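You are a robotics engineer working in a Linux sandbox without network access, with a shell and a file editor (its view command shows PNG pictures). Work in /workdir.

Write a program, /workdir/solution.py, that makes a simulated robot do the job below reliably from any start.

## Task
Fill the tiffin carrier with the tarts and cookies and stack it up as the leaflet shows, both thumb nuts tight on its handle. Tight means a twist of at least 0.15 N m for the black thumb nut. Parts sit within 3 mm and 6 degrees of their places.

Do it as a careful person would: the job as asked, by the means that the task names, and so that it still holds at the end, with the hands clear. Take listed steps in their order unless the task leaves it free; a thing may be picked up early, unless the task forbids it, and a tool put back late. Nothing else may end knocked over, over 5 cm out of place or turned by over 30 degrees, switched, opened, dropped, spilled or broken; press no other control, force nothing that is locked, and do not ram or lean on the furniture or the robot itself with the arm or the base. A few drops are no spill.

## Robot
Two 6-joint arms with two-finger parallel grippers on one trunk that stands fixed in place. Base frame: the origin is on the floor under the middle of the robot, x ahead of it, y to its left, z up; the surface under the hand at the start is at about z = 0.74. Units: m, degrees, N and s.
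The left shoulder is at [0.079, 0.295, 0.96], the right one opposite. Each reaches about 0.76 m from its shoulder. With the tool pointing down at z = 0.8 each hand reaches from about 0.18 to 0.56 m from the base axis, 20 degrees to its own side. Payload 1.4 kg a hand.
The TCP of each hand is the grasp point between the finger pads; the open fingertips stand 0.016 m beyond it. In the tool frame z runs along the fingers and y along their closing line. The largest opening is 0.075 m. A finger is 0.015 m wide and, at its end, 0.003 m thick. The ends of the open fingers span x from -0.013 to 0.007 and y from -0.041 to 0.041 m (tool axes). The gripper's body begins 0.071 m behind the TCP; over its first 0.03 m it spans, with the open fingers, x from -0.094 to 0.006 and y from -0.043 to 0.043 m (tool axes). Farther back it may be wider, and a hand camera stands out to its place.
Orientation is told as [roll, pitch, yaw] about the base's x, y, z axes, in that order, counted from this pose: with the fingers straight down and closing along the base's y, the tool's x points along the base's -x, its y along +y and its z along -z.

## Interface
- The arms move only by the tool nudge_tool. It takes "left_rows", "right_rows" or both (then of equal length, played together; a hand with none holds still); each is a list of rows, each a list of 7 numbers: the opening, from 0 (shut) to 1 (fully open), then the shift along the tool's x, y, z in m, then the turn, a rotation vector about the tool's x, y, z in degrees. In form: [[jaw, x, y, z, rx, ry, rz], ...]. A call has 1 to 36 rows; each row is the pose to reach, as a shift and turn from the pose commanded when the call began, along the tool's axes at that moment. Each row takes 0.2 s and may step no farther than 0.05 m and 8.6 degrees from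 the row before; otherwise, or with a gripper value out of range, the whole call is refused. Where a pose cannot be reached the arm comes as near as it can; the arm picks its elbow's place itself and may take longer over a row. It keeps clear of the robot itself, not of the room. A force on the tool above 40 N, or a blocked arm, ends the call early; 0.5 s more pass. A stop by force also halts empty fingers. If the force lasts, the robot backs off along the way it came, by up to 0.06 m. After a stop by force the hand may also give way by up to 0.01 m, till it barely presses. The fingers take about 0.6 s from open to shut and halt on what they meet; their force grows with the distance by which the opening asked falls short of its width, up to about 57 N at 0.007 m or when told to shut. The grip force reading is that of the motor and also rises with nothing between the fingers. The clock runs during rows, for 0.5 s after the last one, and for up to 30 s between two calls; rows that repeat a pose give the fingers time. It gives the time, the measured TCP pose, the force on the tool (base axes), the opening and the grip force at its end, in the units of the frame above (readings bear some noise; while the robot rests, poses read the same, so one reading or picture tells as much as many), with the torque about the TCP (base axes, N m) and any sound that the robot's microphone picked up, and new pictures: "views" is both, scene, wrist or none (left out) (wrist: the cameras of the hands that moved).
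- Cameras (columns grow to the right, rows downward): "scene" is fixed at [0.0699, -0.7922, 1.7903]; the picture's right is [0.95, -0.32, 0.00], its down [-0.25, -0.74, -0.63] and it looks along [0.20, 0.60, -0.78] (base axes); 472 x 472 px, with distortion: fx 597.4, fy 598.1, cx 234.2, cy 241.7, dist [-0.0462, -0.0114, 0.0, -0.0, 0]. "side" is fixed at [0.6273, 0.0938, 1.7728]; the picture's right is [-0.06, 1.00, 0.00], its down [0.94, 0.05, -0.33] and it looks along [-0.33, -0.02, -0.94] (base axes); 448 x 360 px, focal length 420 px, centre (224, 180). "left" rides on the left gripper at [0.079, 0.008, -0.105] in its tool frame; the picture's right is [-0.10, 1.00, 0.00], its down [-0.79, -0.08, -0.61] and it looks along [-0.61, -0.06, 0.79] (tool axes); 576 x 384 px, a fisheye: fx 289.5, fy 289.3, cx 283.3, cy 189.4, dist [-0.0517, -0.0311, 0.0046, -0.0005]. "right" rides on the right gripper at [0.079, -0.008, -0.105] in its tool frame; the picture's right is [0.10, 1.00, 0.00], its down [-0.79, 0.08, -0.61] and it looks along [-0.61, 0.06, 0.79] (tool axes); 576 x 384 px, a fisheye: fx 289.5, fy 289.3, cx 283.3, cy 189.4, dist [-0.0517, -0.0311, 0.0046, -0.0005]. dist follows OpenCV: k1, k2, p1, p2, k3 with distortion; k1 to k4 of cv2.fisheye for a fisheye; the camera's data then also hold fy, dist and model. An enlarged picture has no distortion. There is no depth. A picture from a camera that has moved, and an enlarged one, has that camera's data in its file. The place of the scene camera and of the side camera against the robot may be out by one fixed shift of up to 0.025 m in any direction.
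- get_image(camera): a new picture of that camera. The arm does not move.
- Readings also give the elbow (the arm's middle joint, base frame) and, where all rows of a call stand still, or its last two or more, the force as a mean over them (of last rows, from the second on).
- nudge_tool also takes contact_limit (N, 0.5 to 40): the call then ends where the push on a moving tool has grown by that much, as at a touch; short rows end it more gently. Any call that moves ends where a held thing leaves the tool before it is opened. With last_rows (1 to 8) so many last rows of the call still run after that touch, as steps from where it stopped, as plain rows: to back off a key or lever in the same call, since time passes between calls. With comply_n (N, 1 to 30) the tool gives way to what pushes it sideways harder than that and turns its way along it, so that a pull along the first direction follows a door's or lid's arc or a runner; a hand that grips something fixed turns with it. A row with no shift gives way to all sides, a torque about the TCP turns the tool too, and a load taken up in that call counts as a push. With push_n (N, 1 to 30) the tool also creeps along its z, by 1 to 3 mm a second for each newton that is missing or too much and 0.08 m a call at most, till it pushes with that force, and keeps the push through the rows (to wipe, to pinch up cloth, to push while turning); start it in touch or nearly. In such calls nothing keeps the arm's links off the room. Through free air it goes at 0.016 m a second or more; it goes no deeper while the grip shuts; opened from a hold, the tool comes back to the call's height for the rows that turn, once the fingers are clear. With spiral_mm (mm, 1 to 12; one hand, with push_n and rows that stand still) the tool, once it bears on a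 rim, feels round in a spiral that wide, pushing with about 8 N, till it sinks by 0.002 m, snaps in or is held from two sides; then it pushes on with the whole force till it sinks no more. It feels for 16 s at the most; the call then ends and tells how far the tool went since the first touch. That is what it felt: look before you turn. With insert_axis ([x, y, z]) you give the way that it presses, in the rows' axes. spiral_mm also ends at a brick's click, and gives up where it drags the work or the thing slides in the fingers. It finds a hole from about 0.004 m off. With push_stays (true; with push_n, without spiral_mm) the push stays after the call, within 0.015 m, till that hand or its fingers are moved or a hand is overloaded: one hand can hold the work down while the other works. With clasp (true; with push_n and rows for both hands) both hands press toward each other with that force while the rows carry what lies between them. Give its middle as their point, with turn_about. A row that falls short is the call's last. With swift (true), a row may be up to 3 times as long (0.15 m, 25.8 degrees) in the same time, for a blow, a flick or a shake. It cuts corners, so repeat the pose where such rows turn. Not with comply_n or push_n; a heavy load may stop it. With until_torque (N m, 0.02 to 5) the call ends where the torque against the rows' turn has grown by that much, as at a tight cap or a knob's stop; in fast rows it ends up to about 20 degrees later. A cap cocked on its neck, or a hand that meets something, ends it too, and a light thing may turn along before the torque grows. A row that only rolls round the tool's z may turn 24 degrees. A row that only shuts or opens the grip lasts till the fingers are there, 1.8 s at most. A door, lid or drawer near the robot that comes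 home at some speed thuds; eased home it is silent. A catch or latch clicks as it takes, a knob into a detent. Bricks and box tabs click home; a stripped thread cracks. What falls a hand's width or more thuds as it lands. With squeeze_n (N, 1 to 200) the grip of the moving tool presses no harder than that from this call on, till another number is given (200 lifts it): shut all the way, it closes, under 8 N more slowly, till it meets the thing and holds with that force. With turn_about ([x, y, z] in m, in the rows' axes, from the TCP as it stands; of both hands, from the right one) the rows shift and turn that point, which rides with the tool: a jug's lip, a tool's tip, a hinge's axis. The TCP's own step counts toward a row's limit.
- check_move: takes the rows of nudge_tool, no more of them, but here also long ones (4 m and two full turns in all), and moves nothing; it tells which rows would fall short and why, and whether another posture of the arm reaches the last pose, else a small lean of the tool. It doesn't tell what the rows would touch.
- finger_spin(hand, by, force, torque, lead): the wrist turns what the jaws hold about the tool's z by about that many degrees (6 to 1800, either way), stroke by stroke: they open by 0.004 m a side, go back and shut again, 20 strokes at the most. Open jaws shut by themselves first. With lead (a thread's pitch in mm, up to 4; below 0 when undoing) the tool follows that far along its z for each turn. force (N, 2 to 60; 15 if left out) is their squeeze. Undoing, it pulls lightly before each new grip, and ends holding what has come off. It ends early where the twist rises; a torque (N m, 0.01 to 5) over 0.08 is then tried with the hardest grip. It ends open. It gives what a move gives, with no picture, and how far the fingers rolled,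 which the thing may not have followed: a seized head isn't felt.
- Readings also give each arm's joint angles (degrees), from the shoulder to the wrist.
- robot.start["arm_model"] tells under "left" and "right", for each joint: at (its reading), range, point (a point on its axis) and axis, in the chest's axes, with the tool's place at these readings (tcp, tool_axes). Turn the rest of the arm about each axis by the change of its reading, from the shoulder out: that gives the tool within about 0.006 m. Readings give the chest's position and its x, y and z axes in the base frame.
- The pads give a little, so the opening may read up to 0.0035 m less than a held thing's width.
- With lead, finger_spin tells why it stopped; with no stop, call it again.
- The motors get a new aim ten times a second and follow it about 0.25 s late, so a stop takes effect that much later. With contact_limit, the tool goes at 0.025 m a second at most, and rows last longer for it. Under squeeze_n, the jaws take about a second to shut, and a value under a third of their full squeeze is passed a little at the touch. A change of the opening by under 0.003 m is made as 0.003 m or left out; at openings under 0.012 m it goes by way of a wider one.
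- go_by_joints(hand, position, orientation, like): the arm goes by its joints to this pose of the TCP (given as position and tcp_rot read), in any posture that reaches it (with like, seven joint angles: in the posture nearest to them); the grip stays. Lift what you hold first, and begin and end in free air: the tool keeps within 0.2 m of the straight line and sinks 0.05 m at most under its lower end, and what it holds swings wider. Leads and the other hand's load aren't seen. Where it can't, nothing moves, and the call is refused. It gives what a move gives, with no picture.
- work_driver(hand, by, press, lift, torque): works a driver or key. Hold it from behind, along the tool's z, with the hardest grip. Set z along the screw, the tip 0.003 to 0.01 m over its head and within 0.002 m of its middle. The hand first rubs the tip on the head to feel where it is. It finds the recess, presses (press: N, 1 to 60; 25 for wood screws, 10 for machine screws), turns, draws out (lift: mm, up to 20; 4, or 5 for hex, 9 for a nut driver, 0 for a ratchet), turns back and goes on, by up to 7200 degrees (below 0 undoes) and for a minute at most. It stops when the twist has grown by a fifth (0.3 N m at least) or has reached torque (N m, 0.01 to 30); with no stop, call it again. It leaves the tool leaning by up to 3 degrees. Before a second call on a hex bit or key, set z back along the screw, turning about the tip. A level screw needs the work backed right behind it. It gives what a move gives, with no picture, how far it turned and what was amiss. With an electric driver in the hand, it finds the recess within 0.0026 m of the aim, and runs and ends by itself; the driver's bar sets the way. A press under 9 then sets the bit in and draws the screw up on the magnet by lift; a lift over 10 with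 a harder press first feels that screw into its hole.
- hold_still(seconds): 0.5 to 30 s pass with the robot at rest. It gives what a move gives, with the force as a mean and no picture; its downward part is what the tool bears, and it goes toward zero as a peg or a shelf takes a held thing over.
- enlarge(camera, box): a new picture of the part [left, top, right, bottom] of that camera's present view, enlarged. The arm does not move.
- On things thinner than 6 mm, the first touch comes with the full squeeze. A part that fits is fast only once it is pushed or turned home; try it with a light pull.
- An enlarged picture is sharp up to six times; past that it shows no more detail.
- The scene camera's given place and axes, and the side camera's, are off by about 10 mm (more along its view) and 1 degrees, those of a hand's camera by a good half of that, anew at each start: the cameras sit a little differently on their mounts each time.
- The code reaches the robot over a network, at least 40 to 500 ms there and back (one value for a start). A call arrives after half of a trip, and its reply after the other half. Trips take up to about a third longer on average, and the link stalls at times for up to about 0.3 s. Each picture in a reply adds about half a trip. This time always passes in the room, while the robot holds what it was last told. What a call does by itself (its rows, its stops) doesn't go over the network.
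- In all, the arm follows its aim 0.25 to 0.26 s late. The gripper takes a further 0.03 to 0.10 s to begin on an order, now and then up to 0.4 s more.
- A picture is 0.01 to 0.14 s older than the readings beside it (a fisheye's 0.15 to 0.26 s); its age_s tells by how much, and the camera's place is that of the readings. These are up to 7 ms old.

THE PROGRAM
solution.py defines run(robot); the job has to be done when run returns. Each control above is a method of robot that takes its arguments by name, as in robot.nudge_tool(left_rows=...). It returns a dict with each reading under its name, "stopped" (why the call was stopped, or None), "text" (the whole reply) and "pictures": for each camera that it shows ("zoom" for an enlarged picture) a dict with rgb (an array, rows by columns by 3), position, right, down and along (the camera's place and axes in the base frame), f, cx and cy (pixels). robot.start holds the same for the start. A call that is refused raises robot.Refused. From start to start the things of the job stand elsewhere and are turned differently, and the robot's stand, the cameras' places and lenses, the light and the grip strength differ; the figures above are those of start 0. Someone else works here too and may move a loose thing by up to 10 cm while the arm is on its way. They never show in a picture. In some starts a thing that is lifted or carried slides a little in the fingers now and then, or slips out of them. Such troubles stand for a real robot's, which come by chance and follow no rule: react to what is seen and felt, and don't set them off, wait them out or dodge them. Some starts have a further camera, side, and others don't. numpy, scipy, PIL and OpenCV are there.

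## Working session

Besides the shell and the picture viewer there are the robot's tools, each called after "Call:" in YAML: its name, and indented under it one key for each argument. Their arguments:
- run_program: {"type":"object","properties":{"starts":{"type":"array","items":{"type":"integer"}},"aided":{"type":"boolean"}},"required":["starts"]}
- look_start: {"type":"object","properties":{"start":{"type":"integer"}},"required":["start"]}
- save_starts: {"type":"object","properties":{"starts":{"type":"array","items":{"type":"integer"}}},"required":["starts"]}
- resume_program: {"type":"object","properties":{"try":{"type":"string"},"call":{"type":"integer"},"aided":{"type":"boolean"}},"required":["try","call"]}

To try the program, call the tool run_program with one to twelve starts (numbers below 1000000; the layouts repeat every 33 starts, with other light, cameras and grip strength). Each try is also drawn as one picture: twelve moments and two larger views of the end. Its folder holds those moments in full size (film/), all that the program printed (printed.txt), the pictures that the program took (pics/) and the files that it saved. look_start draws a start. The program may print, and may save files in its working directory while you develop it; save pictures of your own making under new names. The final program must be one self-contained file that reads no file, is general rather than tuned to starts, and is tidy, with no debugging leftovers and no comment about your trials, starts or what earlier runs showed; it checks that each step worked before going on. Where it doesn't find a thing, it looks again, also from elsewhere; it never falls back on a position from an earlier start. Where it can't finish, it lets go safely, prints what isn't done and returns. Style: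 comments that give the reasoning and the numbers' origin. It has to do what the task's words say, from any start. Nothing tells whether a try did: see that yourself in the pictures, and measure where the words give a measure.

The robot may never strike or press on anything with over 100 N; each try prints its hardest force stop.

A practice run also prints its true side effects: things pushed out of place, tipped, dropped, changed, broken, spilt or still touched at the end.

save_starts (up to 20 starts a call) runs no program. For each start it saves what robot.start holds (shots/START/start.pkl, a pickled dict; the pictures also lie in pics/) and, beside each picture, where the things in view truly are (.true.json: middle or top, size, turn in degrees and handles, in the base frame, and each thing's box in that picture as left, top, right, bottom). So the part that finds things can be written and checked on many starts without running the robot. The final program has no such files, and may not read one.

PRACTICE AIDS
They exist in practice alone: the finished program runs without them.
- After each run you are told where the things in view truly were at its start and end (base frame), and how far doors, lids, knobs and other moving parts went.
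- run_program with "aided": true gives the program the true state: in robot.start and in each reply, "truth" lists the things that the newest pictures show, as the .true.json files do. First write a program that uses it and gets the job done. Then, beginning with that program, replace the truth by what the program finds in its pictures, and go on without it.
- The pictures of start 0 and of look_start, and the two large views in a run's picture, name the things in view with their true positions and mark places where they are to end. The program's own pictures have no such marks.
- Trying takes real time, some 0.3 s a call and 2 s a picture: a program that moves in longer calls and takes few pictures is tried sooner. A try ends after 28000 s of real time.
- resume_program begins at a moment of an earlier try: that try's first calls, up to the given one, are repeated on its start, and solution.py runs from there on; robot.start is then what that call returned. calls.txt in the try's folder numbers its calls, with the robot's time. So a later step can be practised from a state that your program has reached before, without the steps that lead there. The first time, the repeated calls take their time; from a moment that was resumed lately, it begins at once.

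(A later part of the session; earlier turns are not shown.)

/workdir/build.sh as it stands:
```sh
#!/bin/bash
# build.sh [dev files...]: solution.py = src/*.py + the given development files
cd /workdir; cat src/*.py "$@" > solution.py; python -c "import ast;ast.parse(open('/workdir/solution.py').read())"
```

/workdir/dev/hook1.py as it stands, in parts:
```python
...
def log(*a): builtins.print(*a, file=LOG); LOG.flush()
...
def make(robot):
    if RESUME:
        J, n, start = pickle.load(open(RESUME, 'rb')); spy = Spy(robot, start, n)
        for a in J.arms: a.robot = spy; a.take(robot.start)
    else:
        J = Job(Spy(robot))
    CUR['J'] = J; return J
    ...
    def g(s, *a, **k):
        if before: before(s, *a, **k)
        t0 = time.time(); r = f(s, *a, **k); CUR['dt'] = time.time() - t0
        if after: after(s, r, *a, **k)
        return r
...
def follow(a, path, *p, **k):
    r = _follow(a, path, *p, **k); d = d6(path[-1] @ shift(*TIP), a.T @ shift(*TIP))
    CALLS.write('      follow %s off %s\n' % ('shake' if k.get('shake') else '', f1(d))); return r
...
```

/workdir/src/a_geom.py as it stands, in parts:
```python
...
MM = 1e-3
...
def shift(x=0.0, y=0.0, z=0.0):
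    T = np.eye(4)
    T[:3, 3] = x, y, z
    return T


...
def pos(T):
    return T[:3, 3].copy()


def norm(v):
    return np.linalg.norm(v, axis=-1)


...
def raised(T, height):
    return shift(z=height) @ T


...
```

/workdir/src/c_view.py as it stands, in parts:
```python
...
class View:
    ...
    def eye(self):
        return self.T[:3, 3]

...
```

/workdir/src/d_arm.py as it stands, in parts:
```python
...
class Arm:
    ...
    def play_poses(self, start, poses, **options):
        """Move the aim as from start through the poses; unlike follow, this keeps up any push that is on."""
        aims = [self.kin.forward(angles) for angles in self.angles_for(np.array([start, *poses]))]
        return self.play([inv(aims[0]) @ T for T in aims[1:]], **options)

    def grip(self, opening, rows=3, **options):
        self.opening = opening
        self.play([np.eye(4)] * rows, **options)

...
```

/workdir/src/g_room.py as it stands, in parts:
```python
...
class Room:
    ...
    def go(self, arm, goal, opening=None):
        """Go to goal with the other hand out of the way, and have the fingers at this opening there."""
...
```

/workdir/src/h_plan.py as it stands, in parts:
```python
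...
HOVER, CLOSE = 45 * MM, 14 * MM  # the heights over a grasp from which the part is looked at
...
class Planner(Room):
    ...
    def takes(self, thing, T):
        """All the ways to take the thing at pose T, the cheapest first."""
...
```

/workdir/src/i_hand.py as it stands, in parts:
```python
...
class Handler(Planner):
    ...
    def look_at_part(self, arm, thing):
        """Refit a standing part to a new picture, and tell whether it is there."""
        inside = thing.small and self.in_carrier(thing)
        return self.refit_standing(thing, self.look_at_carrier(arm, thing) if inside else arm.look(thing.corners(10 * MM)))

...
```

```bash
cd /workdir; cut -c1-170 runs/033_start1/calls.log; grep -v "in hand" runs/033_start1/log.txt | cut -c1-150
```

```text
31 right rows 22 pos [0.2078, -0.4718, 0.9654] rot [0.9, -1.6, -48.8] F [-0.1, 0.9, -0.2] w 74.9 gf 0.1 
      follow shake off 0.2 0.6 -0.7 0.1 0.3 0.2
32 left rows 36 pos [0.1996, -0.119, 0.8094] rot [1.0, 19.4, 1.0] F [-1.0, 0.7, 0.3] w 41.0 gf 0.0 
33 left rows 2 pos [0.2002, -0.1189, 0.8101] rot [1.0, 19.4, 1.1] F [-1.0, 2.3, -0.2] w 41.0 gf 0.1 
      follow shake off -2.2 0.4 0.7 -0.0 0.0 -0.0
35 left rows 15 pos [0.2022, -0.1199, 0.7801] rot [0.7, 19.1, 1.0] F [-1.7, 2.0, -0.1] w 41.0 gf 0.0 
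      follow shake off 1.7 -0.6 -0.2 -0.1 -0.1 -0.0
36 left rows 10 pos [0.1999, -0.1185, 0.7786] rot [1.0, 19.5, 1.2] F [-0.5, 0.3, -0.2] w 41.0 gf 0.0 
      follow shake off -0.6 0.9 -1.6 0.2 0.3 0.1
37 left rows 10 pos [0.1997, -0.1192, 0.7797] rot [1.0, 19.1, 1.0] F [-1.2, 0.2, -0.7] w 41.0 gf 0.1 
      follow shake off -0.8 0.3 -0.6 0.2 -0.1 -0.1
39 left rows 13 pos [0.1999, -0.1211, 0.7684] rot [0.5, 19.1, 1.0] F [4.2, -5.7, -2.1] w 41.0 gf 0.0 
      follow shake off -0.3 -1.2 1.2 -0.2 -0.0 0.1
40 left rows 10 pos [0.2014, -0.1195, 0.768] rot [0.6, 19.2, 0.8] F [-2.2, 2.8, 0.5] w 41.0 gf 0.1 
      follow shake off 1.2 0.4 0.8 -0.1 0.1 -0.2
41 left rows 10 pos [0.2007, -0.1198, 0.7677] rot [0.7, 19.1, 1.1] F [-0.5, 0.2, 0.1] w 41.0 gf 0.2 
      follow shake off 0.5 0.2 0.5 0.0 -0.0 0.1
43 left rows 4 pos [0.2006, -0.1198, 0.7677] rot [0.7, 19.1, 1.1] F [0.1, 0.4, 0.5] w 25.9 gf 1.5 {'squeeze_n': 1}
44 left rows 8 pos [0.2011, -0.1191, 0.8094] rot [0.7, 19.1, 1.1] F [-0.4, 1.4, -1.5] w 25.9 gf 1.8 
      follow  off 0.4 0.9 -3.3 -0.0 -0.0 0.0
46 left rows 18 pos [0.2588, 0.023, 0.808] rot [1.2, 20.3, -43.7] F [-0.1, 0.2, -0.3] w 25.9 gf 2.7 
      follow shake off 0.1 -0.8 1.0 0.0 -0.0 0.2
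47 left rows 16 pos [0.2587, 0.0242, 0.7733] rot [1.2, 20.2, -44.0] F [-0.3, 0.4, -0.7] w 25.9 gf 2.6 
      follow shake off 0.2 0.2 1.3 -0.0 -0.1 -0.1
49 left rows 11 pos [0.2583, 0.0239, 0.7677] rot [1.1, 20.3, -43.9] F [0.5, -0.4, -0.4] w 25.9 gf 2.5 
      follow shake off -0.2 -0.1 -0.3 -0.0 0.0 0.0
51 left rows 10 pos [0.2585, 0.0233, 0.7661] rot [1.2, 20.1, -44.0] F [-0.4, -0.4, 0.2] w 25.9 gf 2.7 
      follow shake off 0.0 -0.7 1.1 -0.1 -0.2 -0.1
53 left rows 11 pos [0.2585, 0.0236, 0.7657] rot [1.1, 20.4, -43.9] F [0.3, -0.1, 2.9] w 25.9 gf 2.5 
      follow shake off -0.0 -0.4 3.8 0.0 0.1 0.0
55 left rows 3 pos [0.2594, 0.0233, 0.765] rot [1.1, 20.2, -43.8] F [-0.2, 1.0, 0.3] w 35.6 gf 0.0 
57 left rows 5 pos [0.2591, 0.0243, 0.8059] rot [1.1, 20.7, -43.8] F [-0.2, 0.1, -0.9] w 35.6 gf 0.1 
      follow  off -0.5 1.3 -4.1 0.4 0.4 -0.0
59 left rows 32 pos [0.1932, 0.4628, 0.9685] rot [0.9, 0.7, 50.8] F [-0.6, -0.7, -1.4] w 35.6 gf 0.0 
      follow shake off -0.1 0.1 -1.2 -0.2 0.0 -0.2
60 right rows 30 pos [0.5553, -0.1762, 0.8092] rot [0.8, -21.6, 15.9] F [0.4, -0.1, 0.9] w 41.0 gf 0.0 
      follow shake off -0.3 -1.6 -1.0 -0.2 0.2 -0.2
62 right rows 15 pos [0.5558, -0.1768, 0.7814] rot [1.3, -22.3, 15.9] F [-1.4, -0.4, 0.6] w 41.0 gf 0.1 
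      follow shake off 0.8 -0.3 1.4 0.1 -0.1 -0.0
63 right rows 10 pos [0.555, -0.1771, 0.7808] rot [1.2, -22.2, 16.0] F [0.1, -0.3, -0.3] w 41.0 gf 0.0 
      follow shake off -0.0 -0.6 0.8 -0.0 -0.1 0.0
65 right rows 13 pos [0.5563, -0.1759, 0.7666] rot [1.2, -22.1, 16.1] F [-0.4, 0.1, 0.4] w 41.0 gf 0.1 
      follow shake off 1.5 0.8 0.6 -0.0 -0.2 0.1
66 right rows 10 pos [0.5548, -0.1753, 0.7659] rot [1.3, -21.9, 16.0] F [1.2, 0.4, -0.3] w 41.0 gf 0.0 
      follow shake off -0.1 1.4 -0.1 0.0 -0.0 0.1
67 right rows 10 pos [0.5545, -0.1782, 0.7655] rot [1.4, -21.8, 15.6] F [-1.6, -0.5, -0.5] w 41.0 gf 0.2 
      follow shake off -0.5 -1.4 -0.5 0.1 0.1 -0.3
68 right rows 10 pos [0.5541, -0.1765, 0.7663] rot [1.1, -21.7, 16.2] F [-2.3, -0.9, -0.8] w 41.0 gf 0.1 
      follow shake off -0.8 0.2 0.3 -0.2 0.1 0.2
69 right rows 10 pos [0.5559, -0.1768, 0.7664] rot [1.4, -21.9, 15.9] F [-3.1, 0.4, 0.5] w 41.0 gf 0.1 
      follow shake off 1.0 -0.0 0.4 0.1 0.0 -0.0
71 right rows 4 pos [0.556, -0.1767, 0.7666] rot [1.4, -22.0, 15.9] F [-1.4, 0.6, 1.1] w 28.1 gf 0.5 {'squeeze_n': 1}
72 right rows 8 pos [0.5542, -0.1778, 0.8091] rot [1.5, -21.7, 15.8] F [0.2, -0.2, -0.2] w 28.1 gf 0.9 
      follow  off -1.3 -0.9 -2.5 0.0 0.3 -0.1
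74 right rows 15 pos [0.5562, -0.1767, 0.7656] rot [1.4, -22.3, 15.9] F [0.4, -0.5, 1.7] w 24.8 gf 3.3 
      follow  off 1.6 1.0 5.5 0.1 -0.6 0.1
76 right rows 3 pos [0.5563, -0.1771, 0.7654] rot [1.4, -22.3, 15.9] F [-1.1, -1.1, 0.2] w 35.6 gf 0.1 
77 right rows 5 pos [0.5552, -0.1769, 0.8053] rot [1.4, -21.9, 15.9] F [-0.4, 0.1, -0.5] w 35.6 gf 0.0 
      follow  off -0.7 0.3 -5.1 -0.1 0.4 0.0
79 right rows 17 pos [0.5358, -0.0312, 0.8111] rot [1.0, -21.8, 31.0] F [-0.6, -0.6, 0.6] w 41.8 gf 0.0 
      follow shake off -0.4 -0.3 0.4 0.0 0.1 -0.1
81 right rows 15 pos [0.5375, -0.0311, 0.7821] rot [1.3, -22.1, 31.1] F [4.2, 2.4, -0.9] w 41.8 gf 0.0 
      follow shake off 0.9 1.5 2.2 0.1 -0.2 0.2
82 right rows 10 pos [0.5369, -0.033, 0.779] rot [1.2, -21.8, 31.1] F [1.6, 0.5, 0.3] w 41.8 gf 0.1 
      follow shake off 0.2 -0.5 -0.8 -0.1 -0.0 0.1
84 right rows 13 pos [0.5366, -0.0335, 0.766] rot [1.3, -21.9, 30.8] F [0.2, -0.1, 0.1] w 41.8 gf 0.0 
      follow shake off -0.1 -0.7 -0.2 -0.0 0.0 -0.1
86 right rows 4 pos [0.5366, -0.0334, 0.766] rot [1.3, -21.9, 30.8] F [-0.2, 0.4, 0.7] w 25.2 gf 2.4 {'squeeze_n': 1}
87 right rows 8 pos [0.5356, -0.0341, 0.8089] rot [1.3, -21.7, 30.8] F [-1.1, -0.8, -1.2] w 25.2 gf 3.2 
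      follow  off -0.5 -0.4 -2.1 -0.1 0.2 0.0
89 right rows 16 pos [0.5381, -0.0325, 0.7652] rot [1.3, -22.3, 30.8] F [-1.8, -1.4, 2.1] w 25.2 gf 3.3 
      follow  off 2.1 1.4 9.3 0.3 -0.5 -0.0
91 right rows 3 pos [0.5374, -0.0328, 0.7622] rot [1.3, -22.4, 30.8] F [0.3, 0.1, 1.3] w 35.3 gf 0.0 
92 right rows 5 pos [0.5357, -0.0332, 0.8008] rot [1.3, -21.7, 30.9] F [-1.0, 0.0, -1.8] w 35.3 gf 0.1 
      follow  off -1.4 -0.2 -6.4 -0.4 0.6 0.1
94 right rows 15 pos [0.6226, -0.083, 0.8166] rot [1.3, -32.1, 15.9] F [0.1, -0.5, 0.0] w 41.4 gf 0.0 
      follow shake off 1.9 1.6 5.3 0.3 -0.3 0.0
96 right rows 16 pos [0.621, -0.0884, 0.7768] rot [1.3, -31.5, 15.9] F [1.1, 0.4, -0.7] w 41.4 gf 0.0 
      follow shake off -1.2 -1.1 -3.2 -0.1 0.3 0.0
97 right rows 10 pos [0.6241, -0.0871, 0.784] rot [1.5, -32.1, 15.5] F [3.7, 2.1, -1.3] w 41.4 gf 0.1 
      follow shake off 2.1 0.3 4.0 0.2 -0.3 -0.3
98 right rows 10 pos [0.6215, -0.0866, 0.7797] rot [1.2, -31.7, 16.3] F [-7.1, -3.2, 0.2] w 41.4 gf 0.1 
      follow shake off -0.6 0.8 -0.3 -0.1 0.1 0.4
100 right rows 13 pos [0.6216, -0.0875, 0.7671] rot [1.2, -31.8, 16.0] F [-2.7, -0.9, -0.8] w 41.4 gf 0.0 
      follow shake off 0.0 -0.6 0.1 0.1 -0.1 0.1
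102 right rows 4 pos [0.6213, -0.0876, 0.7656] rot [1.2, -31.8, 15.8] F [0.1, 0.4, -0.2] w 28.4 gf 0.7 {'squeeze_n': 1}
103 right rows 8 pos [0.6196, -0.0883, 0.8085] rot [1.2, -31.1, 15.9] F [-1.2, -0.7, -0.6] w 28.4 gf 1.0 
      follow  off -1.4 -0.5 -2.1 -0.2 0.7 0.1
105 right rows 16 pos [0.6251, -0.0858, 0.7616] rot [1.2, -32.4, 15.9] F [-1.8, -0.8, 2.1] w 24.1 gf 4.9 
      follow  off 5.3 2.3 10.1 0.3 -1.3 0.0
107 right rows 3 pos [0.6253, -0.0862, 0.7615] rot [1.2, -32.4, 15.9] F [-1.7, 0.3, 0.3] w 34.9 gf 0.0 
108 right rows 5 pos [0.6229, -0.0872, 0.8008] rot [1.2, -31.8, 15.9] F [-0.5, 0.4, -0.4] w 34.9 gf 0.1 
      follow  off -2.1 -0.8 -5.7 -0.2 0.6 -0.0
 30 pick chocolate at 193.1 -112.5 745.0 lean 0 left cost 2.5 yaw 0 tilt -20 -> 251.9 32.1 740.0 lean 0 yaw -45 tilt -20
   34 fit chocolate 0.77 d -1.8 -0.3 1.9 -0.3 -0.1 0.0
   38 fit chocolate 0.84 d -0.2 -0.7 0.9 -0.3 -0.2 0.0
   42 fit chocolate 0.82 d 0.1 -0.1 0.0 -0.4 -0.2 0.0
   43 grip 0.0 -> 25.9 F 1.5
   45 fit chocolate 0.85 d -0.2 -0.2 0.6 -0.5 -0.0 -0.4
   look h10 48 w 25.9
   look h6 50 w 25.9
   look h3 52 w 25.9
   look h0 54 w 25.9
   55 grip 35.4 -> 35.6 F 0.0
   look open 56 w 35.6
   look up 58 w 35.6
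 58 pick chocolate at 554.5 -180.8 740.0 lean 0 right cost 0.4 yaw 15 tilt 20 -> False
   61 fit chocolate 0.81 d -0.8 -1.8 0.8 0.4 -0.2 -0.0
   64 fit chocolate 0.78 d -0.4 -0.3 -0.0 0.4 0.1 0.0
   70 fit chocolate 0.77 d -0.2 -0.4 0.1 0.4 0.1 0.0
   71 grip 0.0 -> 28.1 F 0.5
   73 fit chocolate 0.76 d 0.6 0.8 -0.5 0.4 -0.2 -0.3
PRESS chocolate 4
   look pressed 75 w 24.8
   76 grip 35.4 -> 35.6 F 0.1
   look up 78 w 35.6
 78 pick pineapple at 537.9 -37.2 740.0 lean 0 right cost 0.2 yaw 30 tilt 20 -> False
   80 fit pineapple 0.68 d 0.0 -1.8 0.1 0.4 0.2 -0.0
   83 fit pineapple 0.64 d -0.2 -0.3 0.4 0.4 0.1 -0.0
   85 fit pineapple 0.64 d -0.5 -0.3 0.4 0.4 0.2 0.0
   86 grip 0.0 -> 25.2 F 2.4
   88 fit pineapple 0.66 d -0.0 0.1 -0.2 0.0 0.4 -0.0
PRESS pineapple 8
   look pressed 90 w 25.2
   91 grip 35.4 -> 35.3 F 0.0
   look up 93 w 35.3
 93 pick pineapple at 623.3 -91.7 740.0 lean 0 right cost 0.2 yaw 15 tilt 30 -> False
   95 fit pineapple 0.67 d 0.7 -2.9 -0.3 0.2 0.0 -0.0
   99 fit pineapple 0.59 d -0.7 0.4 1.0 0.0 0.0 0.0
   101 fit pineapple 0.63 d -0.7 -0.3 0.5 0.2 0.0 -0.0
   102 grip 0.0 -> 28.4 F 0.7
   104 fit pineapple 0.73 d 1.5 0.6 -0.0 0.2 -0.1 -0.0
PRESS pineapple 12
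   look pressed 106 w 24.1
   107 grip 35.4 -> 34.9 F 0.0
   look up 109 w 34.9
```

```bash
cd /workdir; grep -h RES runs/029_start0/log.txt runs/030_start0/log.txt | cut -c1-330; grep -h "\[[0-9]* nudge" runs/030_start0/log.txt | cut -c1-250 | sed 's/\[[0-9]* /[/' | sort | uniq -c | sort -rn | head; grep "\[[0-9]* nudge" runs/032_start1/log.txt | head
```

```text
RES sq1 chocolate 328.0 -331.0 741.0 28.1/1.0 25.8/3.0 27.0/1.1 28.1/0.6 28.3/0.7 28.4/0.9 27.6/1.4 27.0/1.5 28.1/0.6 24.6/3.3 24.2/4.4 27.4/1.3 25.9/2.4 24.5/4.2 28.6/0.1 27.9/0.9 28.0/1.2 28.1/0.8 24.4/4.3 27.6/1.5
RES sq2 chocolate 494.9 -95.3 754.7 24.5/4.5 25.1/3.2 23.2/5.6 24.9/3.0 26.3/2.0 26.6/1.1 26.0/1.6 24.9/2.8 24.6/2.8 26.0/1.9 23.9/4.1 23.9/4.4 26.3/2.2 24.9/2.9 23.9/3.6 24.6/3.5 24.4/3.9 26.6/1.0 26.0/1.6 24.8/2.9
RES pre32 sq1 pineapple 554.3 -31.7 741.3 27.9/1.1 28.1/1.1 28.1/1.2 27.4/0.4 23.9/4.8 25.3/2.7 26.7/1.5 27.9/0.8 28.0/0.8 28.1/0.6 26.6/2.1 26.9/1.7 28.0/1.3 28.1/1.0 27.2/1.6 27.4/0.8 23.9/5.2 25.5/2.8 23.9/4.6 27.2/1.4
RES steps sq200 chocolate 626.7 -235.9 741.3 25.8/2.7! 26.5/1.0 26.6/0.3 25.2/1.9! 26.5/1.2! 26.5/1.0 25.1/2.3! 26.2/1.5! 26.5/0.8! 24.6/6.6! 26.5/0.1 26.5/0.1 26.5/0.2 26.5/0.0 26.5/0.0 26.5/0.1 26.5/0.0 26.5/0.0 26.5/0.0 26.5/0.0
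RES steps sq3 cashew 250.5 -2.9 742.3 26.5/1.9 25.2/3.4 25.8/2.7! 26.5/1.0 25.1/3.0 24.8/3.1 26.2/0.0 26.2/0.0 27.3/0.0 27.3/0.0 24.5/0.3 24.8/0.1 26.9/0.0 27.0/0.1 25.1/0.0 25.1/0.1 25.1/0.1 27.0/0.2 25.1/0.0 25.1/0.1
RES ramp sq200 cashew 267.2 -337.9 740.7 26.6/2.1 25.9/2.3 25.8/1.8 27.7/0.1 25.8/0.1 25.8/0.5 25.9/1.0 25.9/0.6 26.0/0.5 26.0/0.2 26.0/0.3 26.0/0.3 26.2/0.0 26.2/0.2 26.3/0.6 26.3/0.4 26.5/0.7 26.5/0.0 26.5/0.5 26.5/0.3
RES pos26 sq1 cashew 273.9 -277.7 741.2 25.1/3.6! 28.3/0.7 27.4/1.6 26.9/1.9 28.1/0.9 28.1/0.9 25.8/2.4! 27.2/1.5 28.1/0.3 28.4/0.5 25.8/2.4! 27.2/1.3 28.3/0.9 28.4/0.8 25.9/2.0! 28.1/1.0 28.1/0.9 28.3/0.6 27.6/1.1 27.7/1.2
      8   [nudge_tool] stopped in row 9 (right hand): the held thing left the tool; the commanded pose is now the measured one
      4   [nudge_tool] stopped in row 4 (right hand): the held thing left the tool; the commanded pose is now the measured one
```

```bash
cd /workdir; cat > dev/x19.py <<'EOF'
RESUME = '/workdir/runs/032_start1/ck_0030.pkl'
def run(robot):
    J = make(robot); I = np.eye(4); rng = np.random.default_rng(0)
    def st(arm): return '%.1f/%.1f%s' % (arm.width * 1000, arm.reply[arm.side + '_grip_force'], '!' if arm.reply['stopped'] else '')
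    for xy, delta in (((.555, -.18), 0.5), ((.538, -.037), -0.4), ((.623, -.09), 1.0), ((.548, .03), None), ((.23, -.247), 0.0)):
        t = min(J.loose, key=lambda t: norm(pos(t.T)[:2] - xy)); t.examined = True
        m = [m for m in J.takes(t, t.T) if m.arm.side == 'right'][0]; arm, g = m.arm, m.grasp; t.T = m.start
        J.go(arm, raised(t.T @ g.T, CLOSE), g.opening)
        for k in range(6):
            if not J.look_at_part(arm, t): log('lost'); break
            P = t.T @ g.T; arm.follow([P], pace=.01, shake=True, rest=0); out = []
            arm.grip(0, rows=4, squeeze_n=1 + (k % 2)); out.append(st(arm))
            if delta is not None: arm.grip(arm.width + delta * MM); out.append('hold ' + st(arm))
            arm.follow([raised(P, .02)], pace=.01); out.append('up ' + st(arm))
            arm.follow([raised(P, -.007)], pace=.005, shake=True); out.append('press ' + st(arm))
            y = P[:3, 1]
            arm.play_poses(P, [shift(*y * a * MM) @ P for a in (3, 6, 6, 0, -3, -6, -6, 0)]); out.append('rub ' + st(arm))
            arm.follow([raised(P, .001)], pace=.005); arm.grip(g.opening); out.append(st(arm))
            arm.follow([raised(P, CLOSE)], pace=.01, rest=0)
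            log('RES', delta, t.name, ' '.join(out))
        arm.follow([raised(arm.T, .04)])
EOF
./build.sh dev/hook0.py dev/hook1.py dev/x19.py
```

```text
(no output)
```

Call:
resume_program:
  try: "032_start1"
  call: 30

```text
start 1: the program ran to its end; ended at 729 s after 304 calls; force stops 0; side effects: none; picture: runs/034_start1/film.png
truly, at the start (base frame, m): tiffin carrier base middle [0.414, 0.1, 0.803], turned -95.0 degrees; green tiffin tier middle [0.261, 0.447, 0.755], turned 89.0 degrees; baked pineapple tart middle [0.625, -0.089, 0.751], turned 69.0 degrees; baked pineapple tart middle [0.548, 0.031, 0.751], turned 16.0 degrees; baked pineapple tart middle [0.539, -0.036, 0.751], turned -165.0 degrees; baked pineapple tart middle [0.454, -0.167, 0.759], turned 131.0 degrees; yellow tiffin tier middle [0.304, 0.275, 0.755], turned 6.0 degrees; chocolate tart middle [0.199, -0.117, 0.751], turned 159.0 degrees; chocolate tart middle [0.348, -0.245, 0.751], turned -47.0 degrees; chocolate tart middle [0.347, -0.036, 0.759], turned -97.0 degrees; chocolate tart middle [0.557, -0.178, 0.751], turned 80.0 degrees; pink tiffin tier middle [0.498, 0.415, 0.755], turned -2.0 degrees; cashew cookie middle [0.341, -0.159, 0.759], turned -115.0 degrees; cashew cookie middle [0.445, -0.017, 0.759], turned 178.0 degrees; cashew cookie middle [0.23, -0.247, 0.751], turned -28.0 degrees; cashew cookie middle [0.275, -0.132, 0.759], turned -56.0 degrees
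truly, at the end (base frame, m): tiffin carrier base middle [0.414, 0.1, 0.803], turned -95.0 degrees; green tiffin tier middle [0.261, 0.447, 0.755], turned 89.0 degrees; baked pineapple tart middle [0.632, -0.085, 0.751], turned 61.0 degrees; baked pineapple tart middle [0.562, 0.043, 0.751], turned 12.0 degrees; baked pineapple tart middle [0.546, -0.03, 0.751], turned -170.0 degrees; baked pineapple tart middle [0.454, -0.167, 0.759], turned 131.0 degrees; yellow tiffin tier middle [0.304, 0.275, 0.755], turned 6.0 degrees; chocolate tart middle [0.199, -0.117, 0.751], turned 159.0 degrees; chocolate tart middle [0.348, -0.245, 0.751], turned -47.0 degrees; chocolate tart middle [0.347, -0.036, 0.759], turned -97.0 degrees; chocolate tart middle [0.561, -0.174, 0.751], turned 81.0 degrees; pink tiffin tier middle [0.498, 0.415, 0.755], turned -2.0 degrees; cashew cookie middle [0.341, -0.159, 0.759], turned -115.0 degrees; cashew cookie middle [0.445, -0.017, 0.759], turned 178.0 degrees; cashew cookie middle [0.223, -0.239, 0.751], turned -29.0 degrees; cashew cookie middle [0.275, -0.132, 0.759], turned -56.0 degrees
```

```bash
cd /workdir; grep  "RES\|lost\|nudge" runs/034_start1/log.txt | cut -c1-170
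```

```text
RES 0.5 chocolate 28.1/0.9 hold 28.1/1.0 up 28.1/1.2 press 28.1/0.7 rub 28.1/0.2 41.0/0.0
RES 0.5 chocolate 25.6/2.4 hold 25.6/2.4 up 25.6/3.1 press 25.6/2.4 rub 25.6/2.7 41.8/0.0
RES 0.5 chocolate 26.3/2.2 hold 26.3/2.4 up 26.3/2.6 press 26.3/2.6 rub 26.3/2.0 41.0/0.0
RES 0.5 chocolate 24.8/4.3 hold 24.8/3.3 up 24.8/4.0 press 24.8/3.0 rub 24.8/4.1 41.0/0.1
RES 0.5 chocolate 28.1/1.2 hold 28.1/1.0 up 28.1/1.1 press 28.1/1.8 rub 28.1/1.2 41.0/0.0
RES 0.5 chocolate 26.6/1.8 hold 26.6/1.6 up 26.6/1.5 press 26.6/2.0 rub 26.6/2.3 41.8/0.0
RES -0.4 pineapple 27.0/1.6 hold 27.0/1.2 up 27.0/1.6 press 27.0/1.7 rub 27.0/1.8 41.0/0.0
RES -0.4 pineapple 24.8/3.8 hold 24.8/3.9 up 24.8/3.7 press 24.8/3.4 rub 24.8/3.8 41.8/0.0
RES -0.4 pineapple 25.6/2.5 hold 25.6/2.8 up 25.6/2.9 press 25.6/2.8 rub 25.6/3.1 41.4/0.1
RES -0.4 pineapple 25.2/2.9 hold 25.2/2.9 up 25.2/3.1 press 25.2/3.3 rub 25.2/3.1 41.0/0.2
RES -0.4 pineapple 25.6/2.4 hold 25.6/2.3 up 25.6/2.7 press 25.6/2.3 rub 25.6/1.9 41.8/0.1
RES -0.4 pineapple 25.2/3.6 hold 25.2/2.9 up 25.2/2.5 press 25.2/2.6 rub 25.2/3.3 41.4/0.1
RES 1.0 pineapple 28.4/0.4 hold 28.4/0.2 up 28.4/0.7 press 28.4/1.1 rub 28.4/0.6 41.4/0.0
RES 1.0 pineapple 25.2/2.7 hold 25.2/3.2 up 25.2/3.6 press 25.2/2.6 rub 25.2/3.6 41.0/0.0
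RES 1.0 pineapple 25.6/1.6 hold 25.6/3.0 up 25.6/2.3 press 25.6/2.7 rub 25.6/2.4 41.8/0.1
RES 1.0 pineapple 25.2/3.4 hold 25.2/2.8 up 25.2/3.4 press 25.2/2.9 rub 25.2/3.2 41.4/0.1
RES 1.0 pineapple 23.8/5.3 hold 23.8/5.5 up 23.8/4.7 press 23.8/5.3 rub 23.8/5.0 41.8/0.0
RES 1.0 pineapple 26.3/1.6 hold 26.3/1.7 up 26.3/1.7 press 26.3/2.2 rub 26.3/2.0 41.4/0.1
RES None pineapple 25.9/1.7 up 25.9/2.9 press 25.9/2.9 rub 25.9/2.6 41.8/0.2
RES None pineapple 25.6/2.8 up 25.6/3.4 press 25.6/3.0 rub 25.6/3.4 41.4/0.1
RES None pineapple 25.2/2.7 up 25.2/3.0 press 25.2/3.1 rub 25.2/3.2 41.0/0.1
  [252 nudge_tool] right hand out of reach, approached as far as the arm can: row 1 (row 1: the arm can't take that pose from this posture; short by 0.0 m and 3.0 degrees
RES None pineapple 24.8/3.3 up 24.8/3.5 press 24.8/3.4 rub 24.8/3.4 41.0/0.1
RES None pineapple 25.9/2.0 up 25.9/1.5 press 26.3/1.3 rub 26.3/2.0 41.0/0.1
RES None pineapple 26.6/1.8 up 26.6/2.3 press 26.6/1.9 rub 26.6/1.6 41.8/0.1
RES 0.0 cashew 25.2/3.0 hold 25.2/2.9 up 25.2/3.2 press 25.2/2.4 rub 25.2/3.3 41.0/0.1
  [291 nudge_tool] stopped in row 2 (right hand): the held thing left the tool; the commanded pose is now the measured one
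RES 0.0 cashew 24.8/3.3 hold 24.8/3.1 up 24.8/3.1 press 24.8/3.3 rub 24.8/4.2 41.0/0.1
RES 0.0 cashew 24.1/4.4 hold 24.1/5.1 up 24.1/4.3 press 24.1/5.1 rub 24.1/4.8 41.0/0.0
RES 0.0 cashew 26.6/1.7 hold 26.6/1.9 up 26.6/1.5 press 26.6/1.4 rub 26.6/1.7 41.8/0.2
RES 0.0 cashew 25.2/3.2 hold 25.2/2.8 up 25.2/2.6 press 25.2/3.9 rub 25.2/3.1 41.0/0.0
RES 0.0 cashew 24.8/3.2 hold 24.8/3.5 up 24.8/3.3 press 24.8/3.5 rub 24.8/3.3 41.0/0.0
```

```bash
cd /workdir; grep -A14 "^284 \|^283 " runs/034_start1/calls.log | grep -v follow | cut -c1-150 | head -12; grep -B3 -A3 "^252 " runs/034_start1/calls.log | cut -c1-150
```

```text
283 right rows 4 pos [0.2235, -0.2422, 0.7757] rot [0.4, -2.3, 61.0] F [0.0, -0.1, -2.1] w 41.0 gf 0.0 
285 right rows 13 pos [0.2223, -0.242, 0.7639] rot [-0.2, -2.3, 61.2] F [-0.5, 0.0, -0.4] w 41.0 gf 0.1 
286 right rows 4 pos [0.2223, -0.2421, 0.764] rot [-0.2, -2.3, 61.2] F [-1.1, -0.4, 0.9] w 24.8 gf 3.3 {'squeeze_n': 2}
287 right rows 3 pos [0.2223, -0.242, 0.764] rot [-0.2, -2.3, 61.2] F [-0.5, -0.8, 0.2] w 24.8 gf 3.1 
288 right rows 6 pos [0.2234, -0.241, 0.7832] rot [-0.2, -2.3, 61.2] F [-0.5, 0.0, -1.2] w 24.8 gf 3.1 
289 right rows 18 pos [0.2232, -0.2408, 0.7597] rot [0.1, -2.1, 61.0] F [1.0, -0.5, 2.8] w 24.8 gf 3.3 
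290 right rows 8 pos [0.2258, -0.2426, 0.7588] rot [-0.3, -2.2, 61.0] F [1.4, -0.1, 1.4] w 24.8 gf 4.2 
291 right rows 5 pos [0.2235, -0.2408, 0.7614] rot [-0.2, -2.4, 61.1] F [-0.2, 0.2, 0.6] w 24.8 gf 4.0 
292 right rows 3 pos [0.2235, -0.2407, 0.7614] rot [-0.2, -2.4, 61.1] F [-0.6, -0.1, 0.1] w 41.0 gf 0.1 
293 right rows 5 pos [0.2218, -0.2414, 0.7765] rot [-0.1, -2.2, 61.2] F [0.3, -1.0, -3.2] w 41.0 gf 0.0 
250 right rows 8 pos [0.5553, 0.0439, 0.773] rot [1.3, -33.5, 31.2] F [-1.4, -1.5, 1.4] w 24.8 gf 3.4 
251 right rows 5 pos [0.5552, 0.0437, 0.773] rot [1.5, -33.6, 30.7] F [3.0, 2.3, 2.5] w 24.8 gf 4.0 
      follow  off 5.7 4.0 3.3 0.9 -1.4 -0.1
252 right rows 3 pos [0.5554, 0.0439, 0.774] rot [1.4, -33.7, 30.8] F [-2.3, -1.9, 0.5] w 41.0 gf 0.1 
253 right rows 4 pos [0.5391, 0.0335, 0.7682] rot [1.3, -32.4, 30.9] F [-4.7, -3.4, -0.3] w 41.0 gf 0.0 
      follow  off -10.8 -6.2 -14.3 0.2 -0.4 0.0
255 right rows 14 pos [0.5572, 0.0462, 0.7789] rot [1.3, -32.5, 30.9] F [3.3, 1.9, -0.2] w 41.0 gf 0.0 
```

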